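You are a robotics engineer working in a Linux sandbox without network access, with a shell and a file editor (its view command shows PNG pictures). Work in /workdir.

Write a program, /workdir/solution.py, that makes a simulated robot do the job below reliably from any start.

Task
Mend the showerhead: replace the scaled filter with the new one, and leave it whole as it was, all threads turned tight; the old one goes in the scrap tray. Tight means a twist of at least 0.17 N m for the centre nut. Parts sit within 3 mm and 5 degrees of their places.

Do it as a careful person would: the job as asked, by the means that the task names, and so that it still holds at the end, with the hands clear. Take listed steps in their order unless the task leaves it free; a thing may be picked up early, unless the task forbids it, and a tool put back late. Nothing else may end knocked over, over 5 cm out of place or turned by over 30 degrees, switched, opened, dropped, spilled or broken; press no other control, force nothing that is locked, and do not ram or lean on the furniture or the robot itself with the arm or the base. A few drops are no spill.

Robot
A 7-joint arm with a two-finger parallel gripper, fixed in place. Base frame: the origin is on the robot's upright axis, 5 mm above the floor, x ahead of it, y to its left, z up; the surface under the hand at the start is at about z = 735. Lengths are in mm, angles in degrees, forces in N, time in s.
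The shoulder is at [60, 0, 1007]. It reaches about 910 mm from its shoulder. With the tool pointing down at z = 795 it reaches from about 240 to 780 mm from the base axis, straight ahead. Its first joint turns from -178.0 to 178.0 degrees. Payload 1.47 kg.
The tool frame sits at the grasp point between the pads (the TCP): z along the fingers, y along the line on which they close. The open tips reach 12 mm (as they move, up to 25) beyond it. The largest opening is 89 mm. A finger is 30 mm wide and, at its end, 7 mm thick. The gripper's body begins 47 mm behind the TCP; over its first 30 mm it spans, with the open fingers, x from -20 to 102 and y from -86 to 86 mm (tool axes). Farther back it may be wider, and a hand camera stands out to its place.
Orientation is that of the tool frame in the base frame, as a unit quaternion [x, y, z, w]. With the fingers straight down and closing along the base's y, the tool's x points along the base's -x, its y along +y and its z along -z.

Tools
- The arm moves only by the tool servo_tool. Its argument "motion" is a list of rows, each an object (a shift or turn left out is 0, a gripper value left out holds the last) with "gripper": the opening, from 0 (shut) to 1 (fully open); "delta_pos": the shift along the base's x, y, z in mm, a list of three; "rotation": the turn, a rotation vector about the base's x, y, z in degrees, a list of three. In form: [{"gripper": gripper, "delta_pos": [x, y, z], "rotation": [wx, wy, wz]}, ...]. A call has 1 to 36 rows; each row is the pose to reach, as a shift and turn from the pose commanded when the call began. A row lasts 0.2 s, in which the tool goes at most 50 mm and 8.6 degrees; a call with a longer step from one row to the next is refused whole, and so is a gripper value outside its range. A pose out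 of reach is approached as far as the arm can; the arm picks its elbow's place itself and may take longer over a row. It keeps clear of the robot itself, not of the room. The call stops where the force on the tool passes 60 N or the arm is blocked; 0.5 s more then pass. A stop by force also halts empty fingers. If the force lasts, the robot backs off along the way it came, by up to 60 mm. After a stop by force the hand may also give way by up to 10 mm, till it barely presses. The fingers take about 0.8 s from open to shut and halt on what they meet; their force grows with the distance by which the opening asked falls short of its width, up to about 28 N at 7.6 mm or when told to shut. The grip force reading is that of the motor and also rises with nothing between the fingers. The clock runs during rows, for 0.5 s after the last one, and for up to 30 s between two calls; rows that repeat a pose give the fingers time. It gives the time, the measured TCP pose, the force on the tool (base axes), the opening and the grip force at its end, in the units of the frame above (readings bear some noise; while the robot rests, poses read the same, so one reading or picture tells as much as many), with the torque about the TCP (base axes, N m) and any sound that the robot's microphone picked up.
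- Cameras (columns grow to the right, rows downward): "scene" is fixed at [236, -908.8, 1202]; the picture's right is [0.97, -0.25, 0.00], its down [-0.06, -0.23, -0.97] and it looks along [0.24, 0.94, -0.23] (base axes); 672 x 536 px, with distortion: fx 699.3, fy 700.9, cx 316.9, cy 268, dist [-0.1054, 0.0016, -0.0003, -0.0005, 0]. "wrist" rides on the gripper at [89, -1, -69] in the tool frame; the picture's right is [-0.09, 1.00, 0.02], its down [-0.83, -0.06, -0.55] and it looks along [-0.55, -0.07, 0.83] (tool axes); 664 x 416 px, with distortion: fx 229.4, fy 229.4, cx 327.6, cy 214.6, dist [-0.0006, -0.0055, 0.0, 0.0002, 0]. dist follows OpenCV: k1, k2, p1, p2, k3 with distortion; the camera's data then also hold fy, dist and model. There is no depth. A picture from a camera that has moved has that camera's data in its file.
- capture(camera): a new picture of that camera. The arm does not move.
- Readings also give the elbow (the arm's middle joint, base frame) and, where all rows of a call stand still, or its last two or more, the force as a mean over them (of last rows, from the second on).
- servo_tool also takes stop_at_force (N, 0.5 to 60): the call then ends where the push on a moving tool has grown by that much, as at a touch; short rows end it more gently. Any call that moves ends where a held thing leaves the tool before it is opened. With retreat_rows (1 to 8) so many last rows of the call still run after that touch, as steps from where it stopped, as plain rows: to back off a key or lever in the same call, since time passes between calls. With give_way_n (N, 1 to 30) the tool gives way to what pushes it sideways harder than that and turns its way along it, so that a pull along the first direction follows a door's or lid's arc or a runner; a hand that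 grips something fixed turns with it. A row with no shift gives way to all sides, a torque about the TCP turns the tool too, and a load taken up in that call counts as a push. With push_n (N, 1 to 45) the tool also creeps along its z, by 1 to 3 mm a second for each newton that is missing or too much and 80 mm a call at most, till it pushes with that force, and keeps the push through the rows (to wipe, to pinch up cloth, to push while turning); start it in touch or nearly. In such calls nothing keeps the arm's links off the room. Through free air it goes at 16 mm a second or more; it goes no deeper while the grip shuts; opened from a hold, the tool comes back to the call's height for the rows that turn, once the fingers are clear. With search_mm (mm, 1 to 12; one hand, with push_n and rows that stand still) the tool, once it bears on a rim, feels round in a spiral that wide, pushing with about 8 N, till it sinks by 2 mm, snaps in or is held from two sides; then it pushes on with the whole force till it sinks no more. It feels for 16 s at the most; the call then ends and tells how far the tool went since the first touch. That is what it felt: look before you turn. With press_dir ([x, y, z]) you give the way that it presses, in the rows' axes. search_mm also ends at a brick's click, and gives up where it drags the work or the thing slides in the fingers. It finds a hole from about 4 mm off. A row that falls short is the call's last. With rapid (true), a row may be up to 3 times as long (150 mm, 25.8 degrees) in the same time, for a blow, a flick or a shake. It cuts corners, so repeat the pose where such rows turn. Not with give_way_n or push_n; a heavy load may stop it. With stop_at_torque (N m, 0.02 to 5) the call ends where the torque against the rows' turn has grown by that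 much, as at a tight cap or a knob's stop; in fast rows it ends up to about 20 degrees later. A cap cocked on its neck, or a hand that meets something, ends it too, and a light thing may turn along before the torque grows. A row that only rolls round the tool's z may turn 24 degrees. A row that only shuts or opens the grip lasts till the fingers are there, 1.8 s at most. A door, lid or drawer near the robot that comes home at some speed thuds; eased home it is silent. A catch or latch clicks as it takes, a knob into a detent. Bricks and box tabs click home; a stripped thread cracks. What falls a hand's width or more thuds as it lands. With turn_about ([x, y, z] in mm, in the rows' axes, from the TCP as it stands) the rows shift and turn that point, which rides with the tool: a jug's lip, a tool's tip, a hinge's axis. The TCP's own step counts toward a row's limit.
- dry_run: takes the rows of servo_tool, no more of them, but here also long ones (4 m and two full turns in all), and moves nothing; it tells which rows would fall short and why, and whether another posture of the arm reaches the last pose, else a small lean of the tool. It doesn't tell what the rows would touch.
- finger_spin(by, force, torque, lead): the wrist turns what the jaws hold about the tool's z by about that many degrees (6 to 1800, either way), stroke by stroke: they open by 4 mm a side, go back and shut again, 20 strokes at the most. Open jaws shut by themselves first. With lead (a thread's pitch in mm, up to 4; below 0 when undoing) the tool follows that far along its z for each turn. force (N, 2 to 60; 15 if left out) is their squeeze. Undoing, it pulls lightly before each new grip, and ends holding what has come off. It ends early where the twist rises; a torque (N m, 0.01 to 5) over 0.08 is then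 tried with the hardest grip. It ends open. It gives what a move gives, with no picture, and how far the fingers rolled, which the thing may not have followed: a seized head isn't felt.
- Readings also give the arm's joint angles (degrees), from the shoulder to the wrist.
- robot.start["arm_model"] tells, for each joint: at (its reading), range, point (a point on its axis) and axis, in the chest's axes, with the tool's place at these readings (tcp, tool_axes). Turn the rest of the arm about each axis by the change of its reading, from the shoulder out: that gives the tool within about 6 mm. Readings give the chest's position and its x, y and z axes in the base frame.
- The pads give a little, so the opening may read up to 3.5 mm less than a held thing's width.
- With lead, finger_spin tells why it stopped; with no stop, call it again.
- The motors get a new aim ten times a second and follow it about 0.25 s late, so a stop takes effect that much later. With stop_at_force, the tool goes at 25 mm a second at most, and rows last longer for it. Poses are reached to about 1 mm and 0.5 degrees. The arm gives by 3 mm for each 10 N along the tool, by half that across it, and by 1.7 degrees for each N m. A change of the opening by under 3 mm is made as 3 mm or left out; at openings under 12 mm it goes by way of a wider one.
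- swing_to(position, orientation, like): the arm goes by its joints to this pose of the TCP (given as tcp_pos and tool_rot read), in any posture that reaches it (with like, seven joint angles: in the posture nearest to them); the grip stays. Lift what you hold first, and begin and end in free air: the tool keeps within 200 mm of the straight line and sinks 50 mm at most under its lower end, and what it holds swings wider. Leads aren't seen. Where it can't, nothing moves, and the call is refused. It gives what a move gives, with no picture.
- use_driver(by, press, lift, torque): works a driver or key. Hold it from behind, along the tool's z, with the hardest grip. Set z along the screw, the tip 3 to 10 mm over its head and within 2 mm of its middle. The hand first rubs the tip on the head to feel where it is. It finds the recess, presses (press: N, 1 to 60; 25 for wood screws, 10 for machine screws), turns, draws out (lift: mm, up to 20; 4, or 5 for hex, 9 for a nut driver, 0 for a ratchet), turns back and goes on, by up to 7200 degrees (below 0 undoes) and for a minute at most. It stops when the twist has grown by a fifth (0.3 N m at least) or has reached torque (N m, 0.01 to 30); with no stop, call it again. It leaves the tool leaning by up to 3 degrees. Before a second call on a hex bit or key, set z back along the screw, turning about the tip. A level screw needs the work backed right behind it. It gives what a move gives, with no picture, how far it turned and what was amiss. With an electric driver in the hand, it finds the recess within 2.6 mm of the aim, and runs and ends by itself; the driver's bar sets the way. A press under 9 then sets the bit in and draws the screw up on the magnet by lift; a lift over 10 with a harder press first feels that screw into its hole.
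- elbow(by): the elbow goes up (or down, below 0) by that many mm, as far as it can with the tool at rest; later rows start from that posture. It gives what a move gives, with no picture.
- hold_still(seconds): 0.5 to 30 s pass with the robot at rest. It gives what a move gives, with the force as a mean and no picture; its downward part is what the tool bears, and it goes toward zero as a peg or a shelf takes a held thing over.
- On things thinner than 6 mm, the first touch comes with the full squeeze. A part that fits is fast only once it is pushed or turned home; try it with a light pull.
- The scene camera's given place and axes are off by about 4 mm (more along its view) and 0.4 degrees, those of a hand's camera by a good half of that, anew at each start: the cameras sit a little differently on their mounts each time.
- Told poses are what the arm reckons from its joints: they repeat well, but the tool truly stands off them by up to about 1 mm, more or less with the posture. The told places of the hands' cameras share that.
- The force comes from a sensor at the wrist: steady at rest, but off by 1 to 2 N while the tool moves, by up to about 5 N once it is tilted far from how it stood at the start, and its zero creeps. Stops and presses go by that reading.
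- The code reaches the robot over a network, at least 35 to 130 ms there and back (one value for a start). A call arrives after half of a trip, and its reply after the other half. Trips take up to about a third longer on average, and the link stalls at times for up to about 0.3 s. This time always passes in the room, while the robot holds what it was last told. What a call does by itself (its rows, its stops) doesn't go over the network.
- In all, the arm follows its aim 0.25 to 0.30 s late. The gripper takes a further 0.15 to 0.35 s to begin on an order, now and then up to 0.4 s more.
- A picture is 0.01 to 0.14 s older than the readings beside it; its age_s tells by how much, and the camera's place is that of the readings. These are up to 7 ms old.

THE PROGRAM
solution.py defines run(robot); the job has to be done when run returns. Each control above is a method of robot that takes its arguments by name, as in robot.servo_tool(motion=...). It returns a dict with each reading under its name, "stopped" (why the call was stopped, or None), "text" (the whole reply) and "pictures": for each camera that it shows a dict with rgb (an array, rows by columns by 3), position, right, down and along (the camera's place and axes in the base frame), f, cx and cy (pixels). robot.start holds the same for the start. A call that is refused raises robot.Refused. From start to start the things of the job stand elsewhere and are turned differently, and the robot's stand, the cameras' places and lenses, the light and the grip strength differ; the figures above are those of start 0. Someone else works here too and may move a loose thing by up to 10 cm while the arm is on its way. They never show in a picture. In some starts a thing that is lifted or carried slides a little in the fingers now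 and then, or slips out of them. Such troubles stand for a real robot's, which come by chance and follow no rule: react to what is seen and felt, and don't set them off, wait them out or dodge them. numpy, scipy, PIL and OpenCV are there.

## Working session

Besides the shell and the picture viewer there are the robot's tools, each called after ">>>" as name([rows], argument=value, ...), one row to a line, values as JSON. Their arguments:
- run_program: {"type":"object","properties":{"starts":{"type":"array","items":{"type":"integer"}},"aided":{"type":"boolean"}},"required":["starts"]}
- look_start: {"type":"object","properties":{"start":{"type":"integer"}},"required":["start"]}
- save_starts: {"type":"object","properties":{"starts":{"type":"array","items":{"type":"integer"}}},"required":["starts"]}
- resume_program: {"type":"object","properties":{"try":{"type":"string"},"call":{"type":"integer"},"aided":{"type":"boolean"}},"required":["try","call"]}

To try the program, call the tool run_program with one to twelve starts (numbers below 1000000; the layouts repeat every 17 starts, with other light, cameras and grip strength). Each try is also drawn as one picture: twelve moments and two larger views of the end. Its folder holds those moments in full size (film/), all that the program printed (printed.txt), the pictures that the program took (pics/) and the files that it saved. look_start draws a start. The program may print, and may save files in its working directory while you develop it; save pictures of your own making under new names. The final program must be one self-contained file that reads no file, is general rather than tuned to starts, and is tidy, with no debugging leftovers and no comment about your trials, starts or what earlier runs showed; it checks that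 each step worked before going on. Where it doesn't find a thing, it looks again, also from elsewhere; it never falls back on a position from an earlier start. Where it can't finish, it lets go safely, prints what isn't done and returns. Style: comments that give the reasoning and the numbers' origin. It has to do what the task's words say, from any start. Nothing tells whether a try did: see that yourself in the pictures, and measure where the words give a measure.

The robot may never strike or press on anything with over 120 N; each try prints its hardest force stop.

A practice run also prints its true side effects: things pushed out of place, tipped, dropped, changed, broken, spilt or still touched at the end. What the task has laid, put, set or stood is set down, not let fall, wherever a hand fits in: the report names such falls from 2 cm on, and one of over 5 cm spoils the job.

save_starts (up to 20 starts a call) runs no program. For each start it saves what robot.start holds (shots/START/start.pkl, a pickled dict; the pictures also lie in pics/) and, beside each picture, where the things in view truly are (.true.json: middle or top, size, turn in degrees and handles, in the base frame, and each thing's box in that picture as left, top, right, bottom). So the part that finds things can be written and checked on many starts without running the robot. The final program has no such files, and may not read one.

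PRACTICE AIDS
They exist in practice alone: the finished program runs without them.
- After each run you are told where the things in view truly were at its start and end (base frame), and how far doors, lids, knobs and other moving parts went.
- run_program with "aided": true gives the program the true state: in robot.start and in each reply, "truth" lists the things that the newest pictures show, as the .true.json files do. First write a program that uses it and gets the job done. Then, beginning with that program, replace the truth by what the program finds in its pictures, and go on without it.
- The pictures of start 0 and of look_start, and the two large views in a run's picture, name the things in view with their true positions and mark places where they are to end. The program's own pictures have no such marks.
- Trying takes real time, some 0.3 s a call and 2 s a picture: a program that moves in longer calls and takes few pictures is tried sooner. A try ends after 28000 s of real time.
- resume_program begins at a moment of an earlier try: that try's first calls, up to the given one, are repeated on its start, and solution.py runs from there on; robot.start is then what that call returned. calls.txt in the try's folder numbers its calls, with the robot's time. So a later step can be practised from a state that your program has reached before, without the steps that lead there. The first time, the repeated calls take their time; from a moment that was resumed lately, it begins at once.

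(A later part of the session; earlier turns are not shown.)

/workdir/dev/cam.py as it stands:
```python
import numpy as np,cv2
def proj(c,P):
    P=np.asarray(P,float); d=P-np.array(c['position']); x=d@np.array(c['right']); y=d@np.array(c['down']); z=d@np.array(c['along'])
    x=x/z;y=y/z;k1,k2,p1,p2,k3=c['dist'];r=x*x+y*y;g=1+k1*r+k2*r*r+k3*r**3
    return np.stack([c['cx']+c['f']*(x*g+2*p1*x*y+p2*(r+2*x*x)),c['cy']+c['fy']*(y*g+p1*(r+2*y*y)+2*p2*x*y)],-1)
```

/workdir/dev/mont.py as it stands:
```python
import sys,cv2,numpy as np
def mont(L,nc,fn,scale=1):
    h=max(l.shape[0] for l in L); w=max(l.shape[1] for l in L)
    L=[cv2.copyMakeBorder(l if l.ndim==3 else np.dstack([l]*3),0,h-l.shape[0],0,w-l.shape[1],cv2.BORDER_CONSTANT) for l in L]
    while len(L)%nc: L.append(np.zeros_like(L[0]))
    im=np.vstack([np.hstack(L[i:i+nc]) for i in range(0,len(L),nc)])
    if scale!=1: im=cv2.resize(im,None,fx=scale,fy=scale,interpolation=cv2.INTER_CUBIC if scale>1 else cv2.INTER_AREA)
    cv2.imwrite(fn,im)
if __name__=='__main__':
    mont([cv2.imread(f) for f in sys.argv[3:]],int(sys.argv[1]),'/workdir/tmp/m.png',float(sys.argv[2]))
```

View /workdir/tmp/m.png

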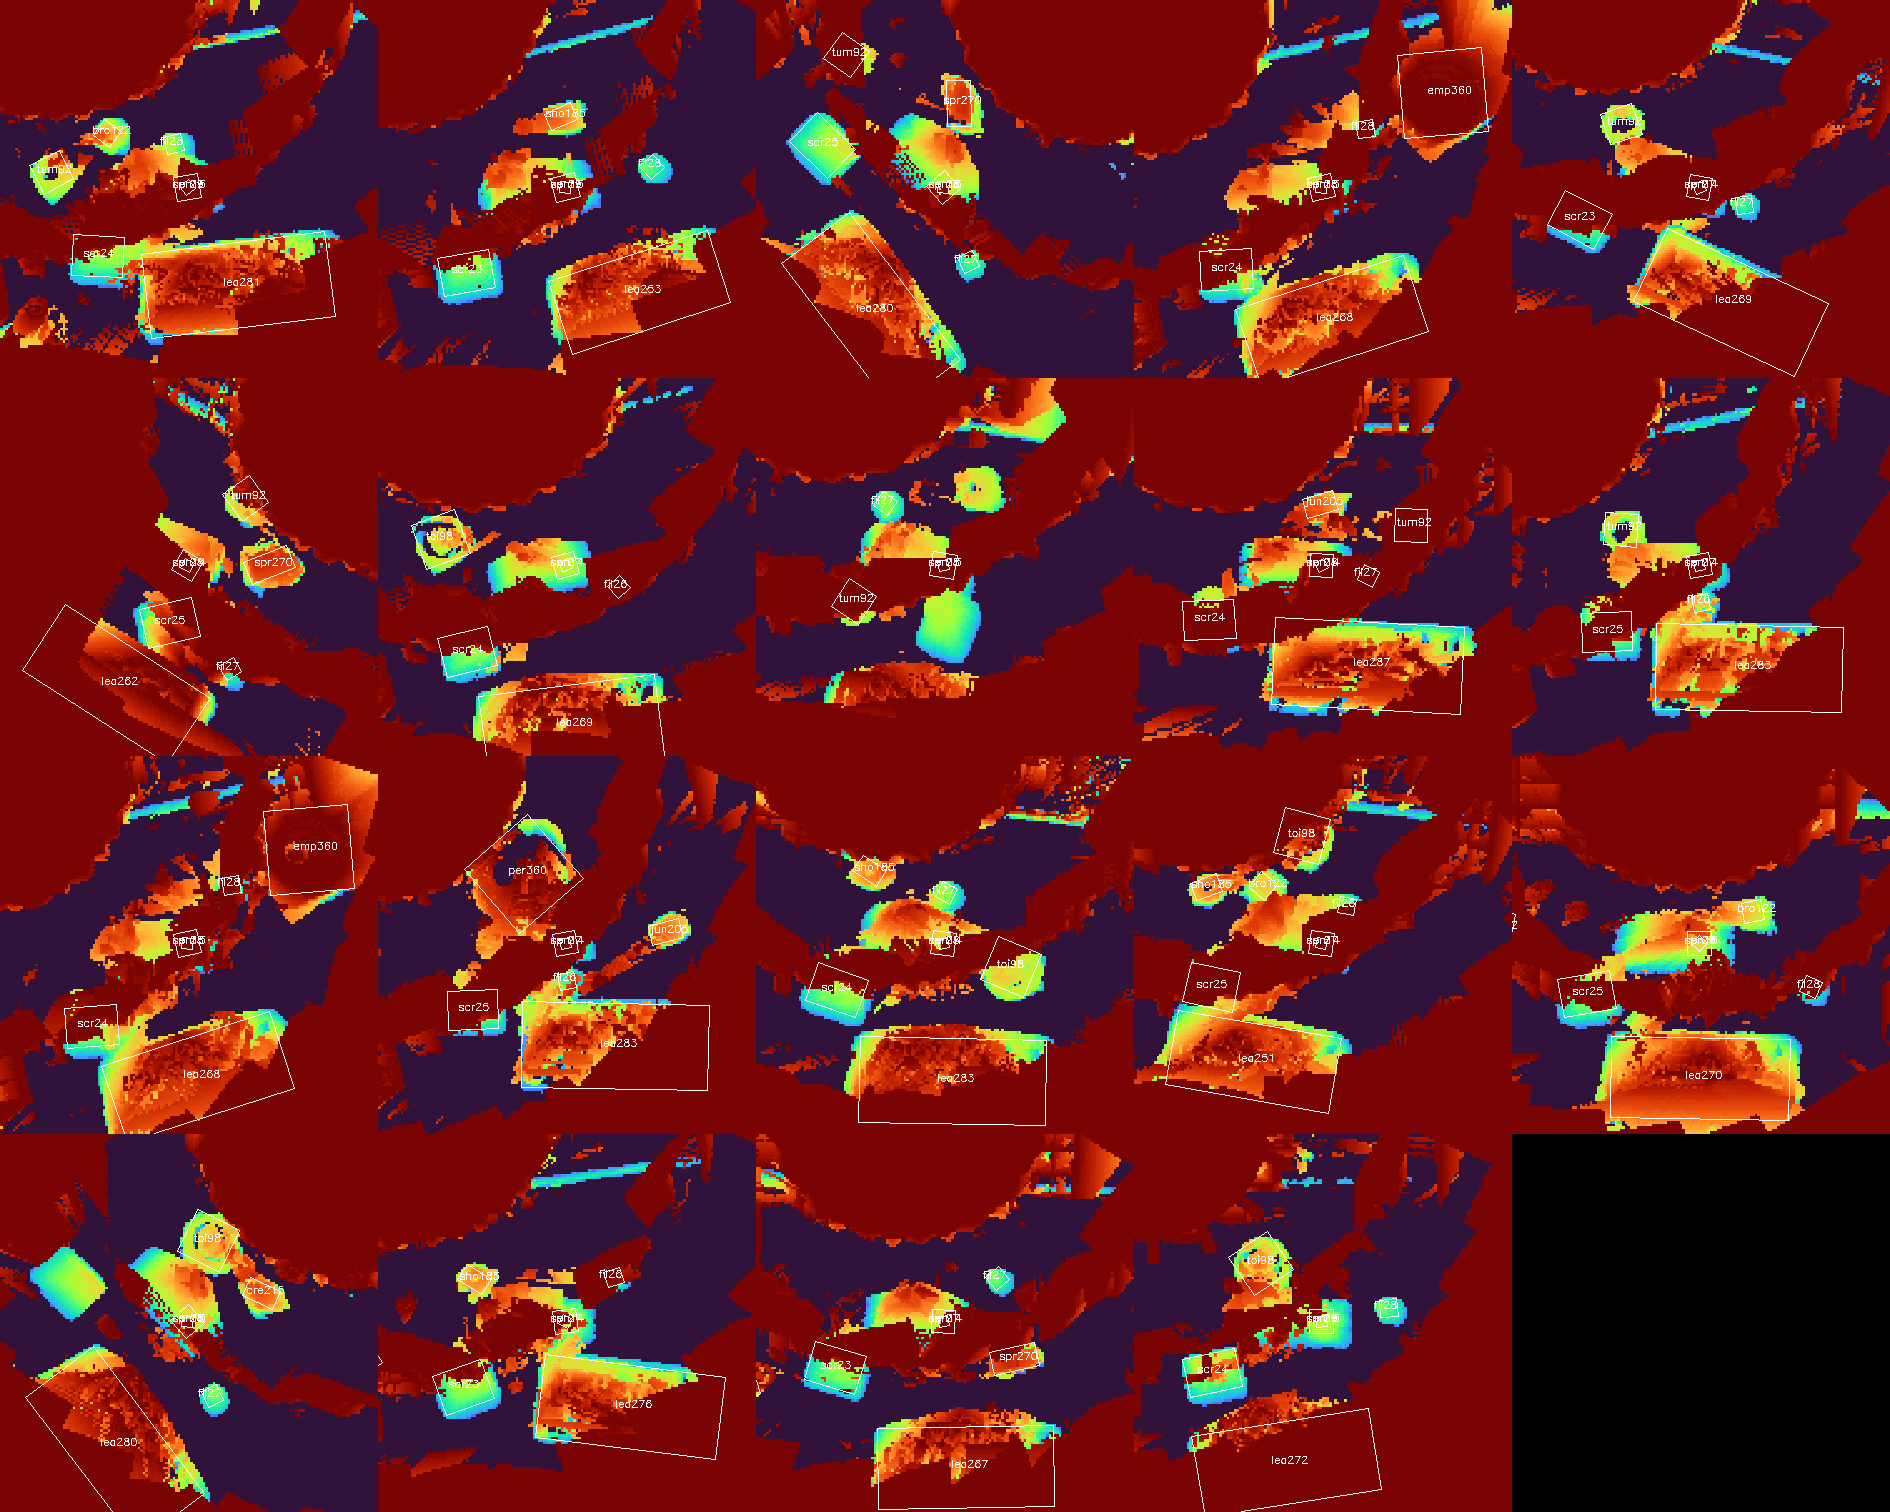

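View /workdir/tmp/m2.png

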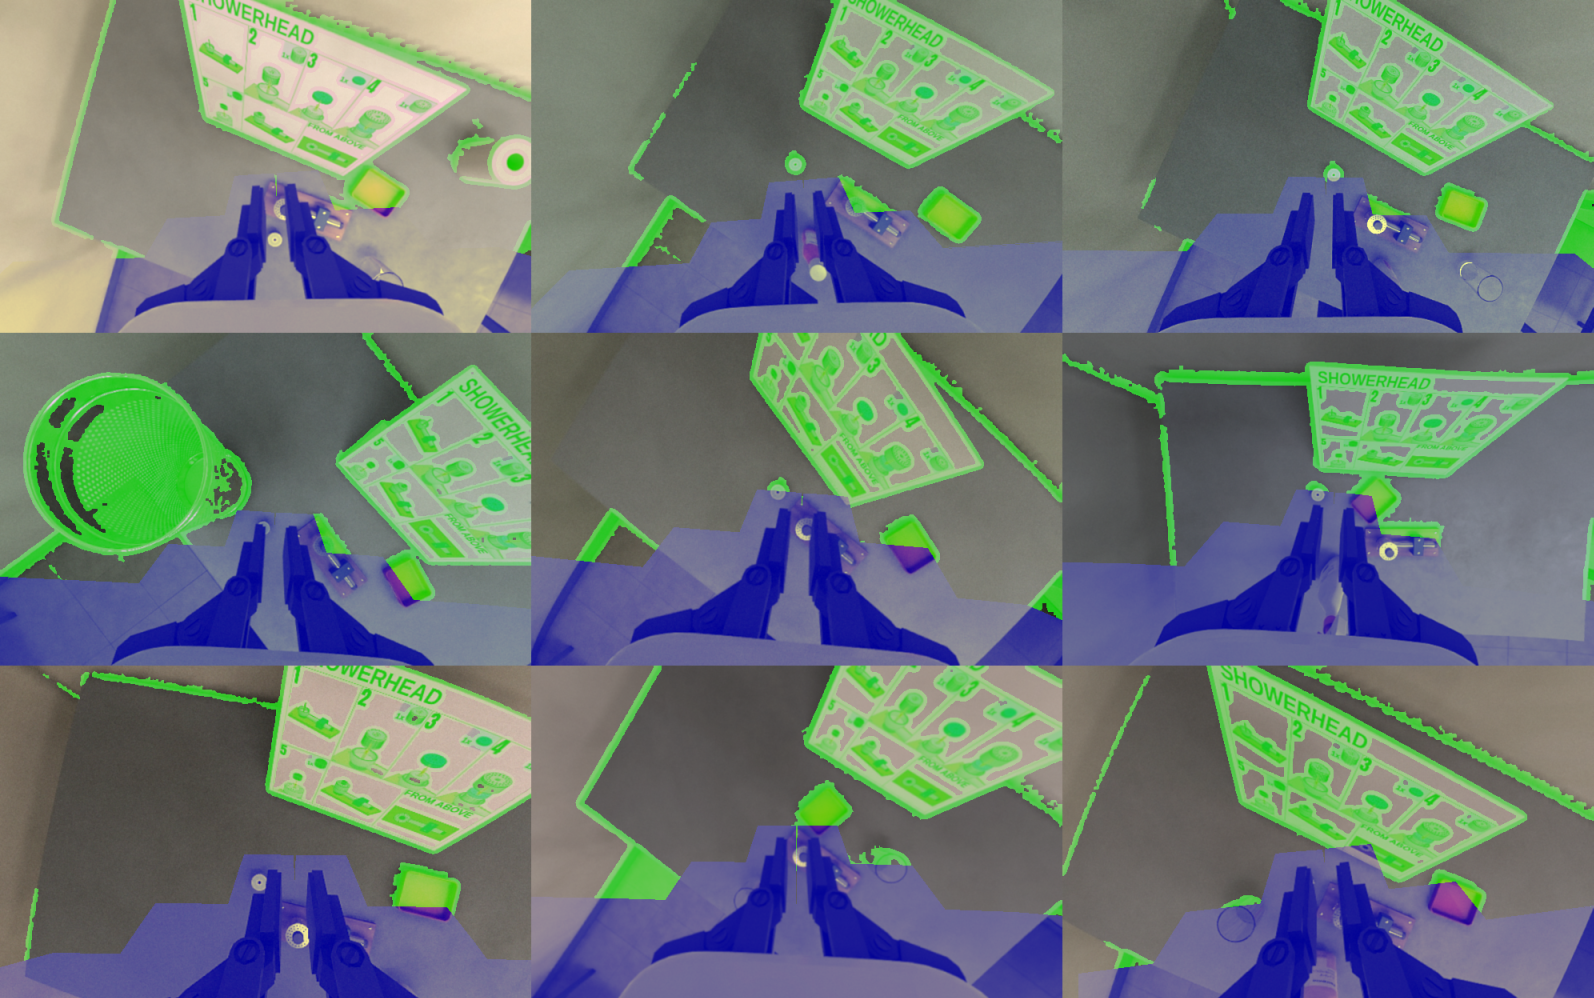

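```bash
cd /workdir && ls -la && cat src/a_base.py
```

```text
total 56
drwxr-xr-x  9 agent agent  4096 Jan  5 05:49 .
drwxr-xr-x 22 root  root   4096 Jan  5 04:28 ..
drwxr-xr-x  2 agent agent  4096 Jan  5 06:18 dev
drwxr-xr-x  2 agent agent  4096 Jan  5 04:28 pics
drwxr-xr-x 30 agent agent  4096 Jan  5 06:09 runs
drwxr-xr-x 39 agent agent  4096 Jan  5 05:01 shots
-rw-r--r--  1 agent agent 13755 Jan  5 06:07 solution.py
drwxr-xr-x  2 agent agent  4096 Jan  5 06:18 src
drwxr-xr-x  3 agent agent  4096 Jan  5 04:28 start0
drwxr-xr-x  4 agent agent  4096 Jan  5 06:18 tmp
"""Replace the scaled filter of a showerhead that is clamped face up on a board.

The head is a stack on a threaded stud: filter, spreader disc, spray face and
centre nut. The program maps the table from above, calibrates the wrist camera
on the head, takes the stack apart onto free table, lays the scaled filter in
the scrap tray, rebuilds the stack with the new filter and tightens the nut.

Lengths are in mm, angles in degrees, forces in N and twists in N m.
A pose is [x, y, z, heading, lean]. The heading is the direction in which the
wrist camera stands out; the lean tips the fingers that way about their closing line.
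"""
from dataclasses import dataclass, field

import cv2
import numpy as np
from scipy import ndimage
from scipy.optimize import least_squares
from scipy.spatial.transform import Rotation

SHOULDER = np.array([60.0, 0.0, 1007.0])
UP = np.array([0.0, 0.0, 1.0])
WIDEST = 89.0
# From arm_model: the wrist joint lies 247 behind the TCP and 76 off the tool's axis;
# upper arm and forearm are 298 and 351 long, joint to joint.
WRIST_BACK, WRIST_ASIDE, UPPER_ARM, FOREARM = 247.0, 76.0, 298.0, 351.0
# The last joint reads (bearing - heading) and ends at 175; the rest is left for the elbow's drift.
ROLL_LIMIT = 140.0


class Trouble(Exception):
    """A step has failed and its retries are used up."""


# ---------------------------------------------------------------- geometry

def unit(angle):
    return np.array([np.cos(np.radians(angle)), np.sin(np.radians(angle))])


def direction(vector):
    return np.degrees(np.arctan2(vector[1], vector[0]))


def bearing(point):
    return direction(np.asarray(point)[:2] - SHOULDER[:2])


def distance(a, b=SHOULDER):
    """Distance in plan, by default from the shoulder."""
    return float(np.hypot(a[0] - b[0], a[1] - b[1]))


def wrapped(angle):
    return (angle + 180) % 360 - 180


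def attitude(pose):
    return Rotation.from_euler("ZYX", [pose[3], -pose[4], 180], degrees=True)


def raised(pose, by):
    return np.asarray(pose, float) + [0, 0, by, 0, 0]


def pose_holding(in_tool, point, heading, lean=0.0):
    """The pose that brings the tool-frame point in_tool to point."""
    pose = np.array([*point, heading, lean], float)
    pose[:3] -= attitude(pose).apply(in_tool)
    return pose


def tip_reach(opening):
    """How far the tips stand beyond the TCP: they swing on 55 mm links, from 12 (open) to 25."""
    return np.sqrt(55.0 ** 2 - (opening / 2 - 9.0) ** 2) - 30.0


def wrist_point(pose):
    axis = attitude(pose).apply(UP)
    flange = pose[:3] - WRIST_BACK * axis
    outward = flange - SHOULDER
    outward -= axis * (outward @ axis)
    return flange - WRIST_ASIDE * outward / np.linalg.norm(outward)


def reachable(pose, spare=10.0):
    """Whether the arm gets there short of full stretch and of the last joint's end."""
    stretch = np.linalg.norm(wrist_point(pose) - SHOULDER)
    return (200 < stretch < UPPER_ARM + FOREARM - spare
            and abs(pose[3] - bearing(pose)) <= ROLL_LIMIT + 10)


# ---------------------------------------------------------------- pictures

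class View:
    """A picture with its camera. The mount is a correction to the camera's told place."""

    def __init__(self, picture, reading, mount=np.zeros(6)):
        self.picture = picture
        # Logarithms turn the unknown exposure and colour cast into mere offsets.
        self.log = np.log(np.asarray(picture["rgb"], np.float32) + 8)
        self.tcp = np.array(reading["tcp_pos"], float)
        self.tool = Rotation.from_quat(reading["tool_rot"])
        self.opening = reading["opening"]
        self.remount(mount)

    def remount(self, mount):
        """Shift (mm) and turn (degrees) the camera, in its own axes."""
        told = np.array([self.picture[key] for key in ("right", "down", "along")], float)
        self.eye = np.asarray(self.picture["position"], float) + mount[:3] @ told
        self.axes = Rotation.from_rotvec(mount[3:], degrees=True).as_matrix() @ told

    def project(self, points):
        """Pixels of base-frame points; points outside the lens's field land far off the picture."""
        picture = self.picture
        local = (np.asarray(points) - self.eye) @ self.axes.T
        depth = np.maximum(local[..., 2], 1e-3)
        x, y = local[..., 0] / depth, local[..., 1] / depth
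        r2 = x * x + y * y
        k1, k2, p1, p2, k3 = picture.get("dist", np.zeros(5))
        gain = 1 + r2 * (k1 + r2 * (k2 + r2 * k3))
        column = picture["cx"] + picture["f"] * (x * gain + 2 * p1 * x * y + p2 * (r2 + 2 * x * x))
        row = picture["cy"] + picture.get("fy", picture["f"]) * (y * gain + 2 * p2 * x * y + p1 * (r2 + 2 * y * y))
        # Beyond the picture's corners the distortion polynomial folds back.
        corner = np.hypot(*self.log.shape[:2]) / 2 / picture["f"]
        return np.where((r2 < (1.15 * corner) ** 2)[..., None], np.stack([column, row], -1), -1e4)

    def sample(self, points, image=None):
        """The image's values at a 2-D array of base-frame points; NaN outside the picture."""
        return self.read(self.project(points), image)

    def read(self, pixels, image=None):
        return cv2.remap(self.log if image is None else image, pixels.astype(np.float32), None,
                         cv2.INTER_LINEAR, borderValue=(np.nan,) * 4)

    def hand_mask(self):
        """The pixels that the fingers and the gripper's body may cover."""
        inner, tip = self.opening / 2, tip_reach(self.opening)
        boxes = [((-38, 38), (-90, 90), (-70, -38))]
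        for side in (-1, 1):
            boxes.append(((-21, 21), (side * (inner - 6), side * (inner + 20)), (-40, tip + 5)))
            boxes.append(((-21, 21), (side * (inner - 6), side * (inner + 50)), (-50, tip - 30)))
        mask = np.zeros(self.log.shape[:2], np.uint8)
        for box in boxes:
            points = np.stack(np.meshgrid(*[np.linspace(*span, 7) for span in box]), -1).reshape(-1, 3)
            pixels = self.project(self.tcp + self.tool.apply(points))
            pixels = pixels[pixels[:, 0] > -1e3]
            if len(pixels):
                # The hand comes in from the picture's lower edge.
                pixels = np.vstack([pixels, pixels + [0, 400]]).astype(np.int32)
                cv2.fillConvexPoly(mask, cv2.convexHull(pixels), 1)
        return mask > 0


def plane(centre, half, cell, z):
    """A level square grid of points round centre, indexed [x, y]."""
    steps = np.arange(-half, half + cell / 2, cell)
    x, y = np.meshgrid(centre[0] + steps, centre[1] + steps, indexing="ij")
    return np.dstack([x, y, np.full_like(x, z)])


# ---------------------------------------------------------------- moving

class Arm:
    """Moves to absolute poses by keeping track of the pose that was last commanded."""

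    def __init__(self, robot):
        self.robot = robot
        self.reading = robot.start
        self.mount = np.zeros(6)
        # Joints 1, 3 and 5 share the bearing, so the last joint tells on which turn the heading is.
        self.pose = np.array([0, 0, 0, bearing(self.tcp) - self.reading["joint angles"][6], 0.0])
        self.take_measured_pose()

    @property
    def tcp(self):
        return np.array(self.reading["tcp_pos"], float)

    @property
    def tool(self):
        return Rotation.from_quat(self.reading["tool_rot"])

    @property
    def opening(self):
        return self.reading["opening"]

    def take_measured_pose(self):
        self.turn = self.tool
        x_axis = self.turn.apply([1, 0, 0])
        heading = self.pose[3] + wrapped(direction(x_axis) - self.pose[3])
        self.pose = np.array([*self.tcp, heading, np.degrees(np.arcsin(x_axis[2]))])

    def go(self, *poses, grip=None, step=30.0, turn=8.0, **options):
        """Go through the poses in straight lines, by step and turn a row. Tells whether it got through."""
        rows, last = [], self.pose
        for pose in np.array(poses, float):
            change = pose - last
            count = int(max(np.linalg.norm(change[:3]) / step, np.hypot(*change[3:]) / turn) - 1e-6) + 1
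            rows.extend(np.linspace(last, pose, count + 1)[1:])
            last = pose
        while rows:
            count = min(36, len(rows))
            while np.hypot(*(rows[count - 1] - self.pose)[3:]) > 175:     # a rotation vector ends at 180
                count -= 1
            if not self._send(np.array(rows[:count]), grip, options):
                return False
            rows = rows[count:]
        return True

    def _send(self, rows, grip, options):
        motion = [{"delta_pos": (row[:3] - self.pose[:3]).tolist(),
                   "rotation": (attitude(row) * self.turn.inv()).as_rotvec(degrees=True).tolist()} for row in rows]
        if grip is not None:
            for row in motion:
                row["gripper"] = float(np.clip(grip / WIDEST, 0, 1))
        self.reading = self.robot.servo_tool(motion=motion, **options)
        stopped, text = self.reading["stopped"], self.reading["text"]
        if stopped and "on the row's line" in text:
            line = np.vstack([np.linspace(a, b, 100) for a, b in zip([self.pose, *rows], rows)])
            self.pose = line[np.argmin(np.linalg.norm(line[:, :3] - self.tcp, axis=1))]
        elif stopped or "out of reach" in text or np.linalg.norm(rows[-1, :3] - self.tcp) > 12:
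            self.take_measured_pose()
            return False
        else:
            self.pose = rows[-1]
        self.turn = attitude(self.pose)
        return not stopped

    def grip(self, opening):
        self.go(self.pose, grip=opening)

    def feel(self, pose, force=4.0, step=1.5):
        """Creep toward the pose. Tells whether something was touched on the way."""
        return not self.go(pose, step=step, stop_at_force=force)

    def look(self):
        """A wrist picture, taken at rest: pictures are older than the readings beside them."""
        self.reading = self.robot.hold_still(seconds=0.5)
        return View(self.robot.capture(camera="wrist")["pictures"]["wrist"], self.reading, self.mount)

    def look_from_scene(self):
        return View(self.robot.capture(camera="scene")["pictures"]["scene"], self.reading)

    def circle_to(self, pose, **options):
        """Go to the pose on an arc round the shoulder, which keeps the last joint in its range."""
        ends = [[distance(p), bearing(p), *p[2:]] for p in (self.pose, pose)]
        count = int(abs(ends[1][1] - ends[0][1]) / 10) + 2
        arc = [[*(SHOULDER[:2] + q[0] * unit(q[1])), *q[2:]] for q in np.linspace(*ends, count)[1:]]
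        return self.go(*arc, **options)

    def lift_elbow(self):
        """Bring the elbow back over the line from shoulder to wrist, where it is clear of the table's things."""
        if abs(self.reading["joint angles"][2]) > 12:
            self.reading = self.robot.elbow(by=300)
```

```bash
cd /workdir && cat src/b_room.py && cat dev/hook.py dev/data.py dev/t1.py
```

```text
# ---------------------------------------------------------------- the room

# The rig at its middling size, from the stud: along the handle, across it, and above the table.
BOARD_ALONG, BOARD_ACROSS, BOARD_TOP = (-58.0, 192.0), 47.5, 12.0
CLAMP_ALONG, CLAMP_ACROSS, CLAMP_TOP = (90.0, 126.0), 31.0, 45.0
HANDLE_END, FILTER_SEAT, FACE_TOP, STUD_TOP = 175.0, 37.0, 77.5, 86.0
TRAY_SIZE, TRAY_RIM, TRAY_FLOOR = (126.0, 96.0), 25.0, 4.0
TABLE_GUESS = 742.0         # the table's height to within 15 mm
TALLEST = 380.0             # a waste bin stands 360 high


def ramp(value, low, high):
    return np.clip((value - low) / (high - low), 0, 1)


def table_colour(view):
    """The table's log colour in this view: it fills most of what lies within the arm's reach."""
    grid = plane(SHOULDER, 800, 10, TABLE_GUESS)
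    span = np.linalg.norm(grid[..., :2] - SHOULDER[:2], axis=-1)
    colours = view.sample(grid, np.where(view.hand_mask()[..., None], np.nan, view.log))
    return np.nanmedian(colours[(span > 400) & (span < 750) & (grid[..., 0] > 330)], axis=0)


def tints(view, grey):
    """Per pixel, how much it looks like wood, the clamp's blue and the tray's red; NaN on the hand."""
    log = cv2.GaussianBlur(view.log, (0, 0), 0.8) - grey
    red, blue = log[..., 0] - log[..., 1], log[..., 2] - log[..., 1]
    wood = ramp(red - blue, 0.2, 0.4) * ramp(-red, -0.75, -0.55) * ramp(red, 0.03, 0.12)
    layers = np.dstack([wood, ramp(blue - red, 0.25, 0.5), ramp(red, 0.55, 0.8) * ramp(red + blue, 0.0, 0.2)])
    layers[view.hand_mask()] = np.nan
    return layers.astype(np.float32)


def agreed(views, images, grid):
    """The mean over the views at each grid point. Only what lies at the grid's height adds up."""
    samples = np.array([view.sample(grid, image) for view, image in zip(views, images)])
    return np.nansum(samples, axis=0) / np.maximum(np.isfinite(samples).sum(axis=0), 2).astype(np.float32)


def in_box(points, origin, angle, along, across):
    """Which points lie in a level rectangle, given from origin along and across the angle."""
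    offset = points[..., :2] - origin[:2]
    u, v = offset @ unit(angle), offset @ unit(angle + 90)
    return (u >= along[0]) & (u <= along[1]) & (np.abs(v) <= across)


def share(layer, shape):
    """For each place, the layer's mean under the shape."""
    return cv2.filter2D(layer, -1, shape.astype(np.float32) / shape.sum(), borderType=cv2.BORDER_CONSTANT)


def find_rig(views, grey):
    """The stud's rough place and the handle's direction: a wooden board with a blue clamp. Else None."""
    cell, middle = 5.0, (300.0, 0.0)
    layers = [tints(view, grey) for view in views]
    grid = plane(middle, 800, cell, TABLE_GUESS + BOARD_TOP)
    wood = agreed(views, layers, grid)[..., 0]
    blue = agreed(views, layers, plane(middle, 800, cell, TABLE_GUESS + CLAMP_TOP))[..., 1]
    local, zero, best = plane((0, 0), 230, cell, 0), np.zeros(2), (0.0,)
    for angle in range(0, 360, 3):
        board = in_box(local, zero, angle, BOARD_ALONG, BOARD_ACROSS)
        around = in_box(local, zero, angle, np.add(BOARD_ALONG, (-20, 20)), BOARD_ACROSS + 20) & ~board
        clamp = in_box(local, zero, angle, CLAMP_ALONG, CLAMP_ACROSS)
        bare = board & ~clamp & ~in_box(local, zero, angle, (-30, HANDLE_END), 22)
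        score = (share(wood, bare) - share(wood, around)) * share(blue, clamp)
        peak = np.unravel_index(score.argmax(), score.shape)
        if score[peak] > best[0]:
            best = (score[peak], grid[peak][:2], angle)
    DEBUG.append(best[0])
    return best[1:] if best[0] > 0.15 else None


def clutter(view, grey):
    """1 where a pixel shows anything but bare table, 0 where it is bare, NaN on the hand.

    The table is even and shades softly, so things tell themselves by their colour or by sharp
    edges. A clear glass shows only by its edges, hence the low bar, set by the picture's grain.
    """
    hand = view.hand_mask()
    light = view.log.mean(axis=2)
    fine = cv2.GaussianBlur(light, (0, 0), 0.8) - cv2.GaussianBlur(light, (0, 0), 1.8)
    energy = np.sqrt(cv2.GaussianBlur(fine * fine, (0, 0), 1.2))
    level = table_colour(view).mean()
    smooth = cv2.GaussianBlur(view.log, (0, 0), 1.2)
    tint = smooth - grey
    tint = np.hypot(tint[..., 0] - tint[..., 1], tint[..., 2] - tint[..., 1])
    like_table = (tint < 0.07) & (np.abs(smooth.mean(axis=2) - level) < 0.25) & ~hand
    grain = np.median(energy[like_table]) if like_table.any() else 0.0
    edges = energy > max(2.6 * grain, 0.007)
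    labels, _ = ndimage.label(edges | (tint > 0.12))
    busy = (labels > 0) & (np.bincount(labels.ravel())[labels] >= 25)      # smaller specks are grain
    busy = cv2.morphologyEx(busy.astype(np.uint8), cv2.MORPH_CLOSE, np.ones((3, 3), np.uint8))
    return np.where(hand, np.nan, busy).astype(np.float32)


def carve(views, masks, grid, table):
    """The height of what stands on each grid cell.

    A point is empty if bare table is seen through it. A fifth of the views must say so,
    since a single one may miss a pale flank.
    """
    heights = np.zeros(grid.shape[:2])
    for height in np.arange(0, TALLEST, 8.0):
        seen = np.array([view.sample(grid + (table + height - grid[0, 0, 2]) * UP, mask)
                         for view, mask in zip(views, masks)])
        empty = (seen < 0.2).sum(axis=0) > 0.2 * np.isfinite(seen).sum(axis=0)
        heights[~empty] = height + 8
    return heights



# ---------------- dev hook
import pickle as _pk, builtins as _b
_LOG=open('log.txt','w')
def log(*a): _b.print(*a,file=_LOG,flush=True)
np.set_printoptions(precision=2,suppress=True,linewidth=200)
class Spy:
    def __init__(s,r):
        s.r=r; s.start=r.start; s.Refused=r.Refused; s.truth={}; s.last=r.start; s.pics=[]; s.tag='start'; s.upd(r.start)
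        for c in ('scene','wrist'): s.keep(r.start,c)
    def upd(s,r):
        for t in r.get('truth',[]) or []: s.truth[t['name']]=t
    def keep(s,r,c):
        import sys
        p=dict(r['pictures'][c]); p['rgb']=None; f=sys._getframe(); st=[]
        while f: st.append(f.f_code.co_name); f=f.f_back
        s.pics.append(dict(tag=s.tag,stack=st[3:-5],cam=c,pic=p,truth=dict(s.truth),state={k:v for k,v in s.last.items() if k not in('pictures','truth')}))
    def save(s): _pk.dump(s.pics,open('shots.pkl','wb'))
    def __getattr__(s,n):
        def f(**k):
            r=getattr(s.r,n)(**k); s.upd(r)
            if 'tcp_pos' in r:
                s.last=r
                ex=[l for l in r['text'].split('\n') if l.split(':')[0] not in('t','tcp_pos','tool_rot','contact_force','torque','opening','gripper_force','joint angles','elbow','chest position','chest axes','mean force',"joints allow a turn about the tool's z of",'stops so far') and 'as was asked' not in l and 'amount asked' not in l]
                if ex: log('EXTRA',n,r['t'],r['tcp_pos'],r['opening'],ex)
            if n=='capture': s.keep(r,k['camera'])
            return r
        return f
import glob,pickle,cv2,numpy as np,sys
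sys.path.insert(0,'/workdir/dev')
from mont import mont
from cam import proj
def load(d,tags=None):
    S=pickle.load(open(d+'/shots.pkl','rb')); F=sorted(glob.glob(d+'/pics/*.png'),key=lambda f:(int(f.split('/')[-1].split('_')[0]),f))
    assert len(F)>=len(S),(len(F),len(S))
    out=[]
    for s,f in zip(S,F):
        s['file']=f
        if tags is None or s['tag'].startswith(tags):
            s['pic']['rgb']=cv2.imread(f)[...,::-1].copy(); out.append(s)
    return out
def runs(*pats): return [d for p in pats for d in sorted(glob.glob('/workdir/runs/'+p+'*'),key=lambda d:(d.split('_start')[0],int(d.split('_start')[1])))]
import sys,time; sys.path.insert(0,'/workdir/dev')
from data import *
DEBUG=[]
for f in ('a_base','b_room'): exec(open(f'/workdir/src/{f}.py').read())
L=[];M=[]
for d in runs(*sys.argv[1:]):
    S=[s for s in load(d,('survey',)) if s['cam']=='wrist']
    if not S: continue
    t=S[-1]['truth']; F=t['spray face']; T=t['filter']['foot_top_z'][0]
    V=[View(s['pic'],s['state']) for s in S]; t0=time.time()
    g=np.array([table_colour(v) for v in V]); grey=np.median(g-g.mean(1,keepdims=True),0)
    r=find_rig(V[:7],grey); t1=time.time()
    masks=[clutter(v,grey) for v in V]; grid=plane(F['centre'],450,6,T); H=carve(V,masks,grid,T)
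    print(d[-11:],np.round(r[0]-F['centre'][:2]),wrapped(r[1]-F['yaw']),np.round(DEBUG[-1],2),'t',round(t1-t0,1),round(time.time()-t1,1))
    im=cv2.applyColorMap(np.uint8(np.sqrt(H/384)*255),cv2.COLORMAP_TURBO); im=cv2.resize(im,None,fx=2.5,fy=2.5,interpolation=cv2.INTER_NEAREST)
    for n,o in t.items():
        if 'centre' in o:
            p=(np.array(o['centre'][:2])-grid[0,0,:2])/6*2.5; cv2.polylines(im,[np.int32(cv2.boxPoints(((p[1],p[0]),(o['size'][1]/2.4,o['size'][0]/2.4),-o['yaw'])))],True,(255,255,255),1); cv2.putText(im,n[:3]+str(int(o['size'][2])),(int(p[1])-15,int(p[0])),0,.35,(255,255,255))
    L.append(im)
    k=9; im=S[k]['pic']['rgb'][...,::-1].copy(); im[masks[k]==1,1]=200; im[np.isnan(masks[k]),0]=150; M.append(im)
mont(L,5,'/workdir/tmp/m.png'); mont(M[:9],3,'/workdir/tmp/m2.png',.8)
```

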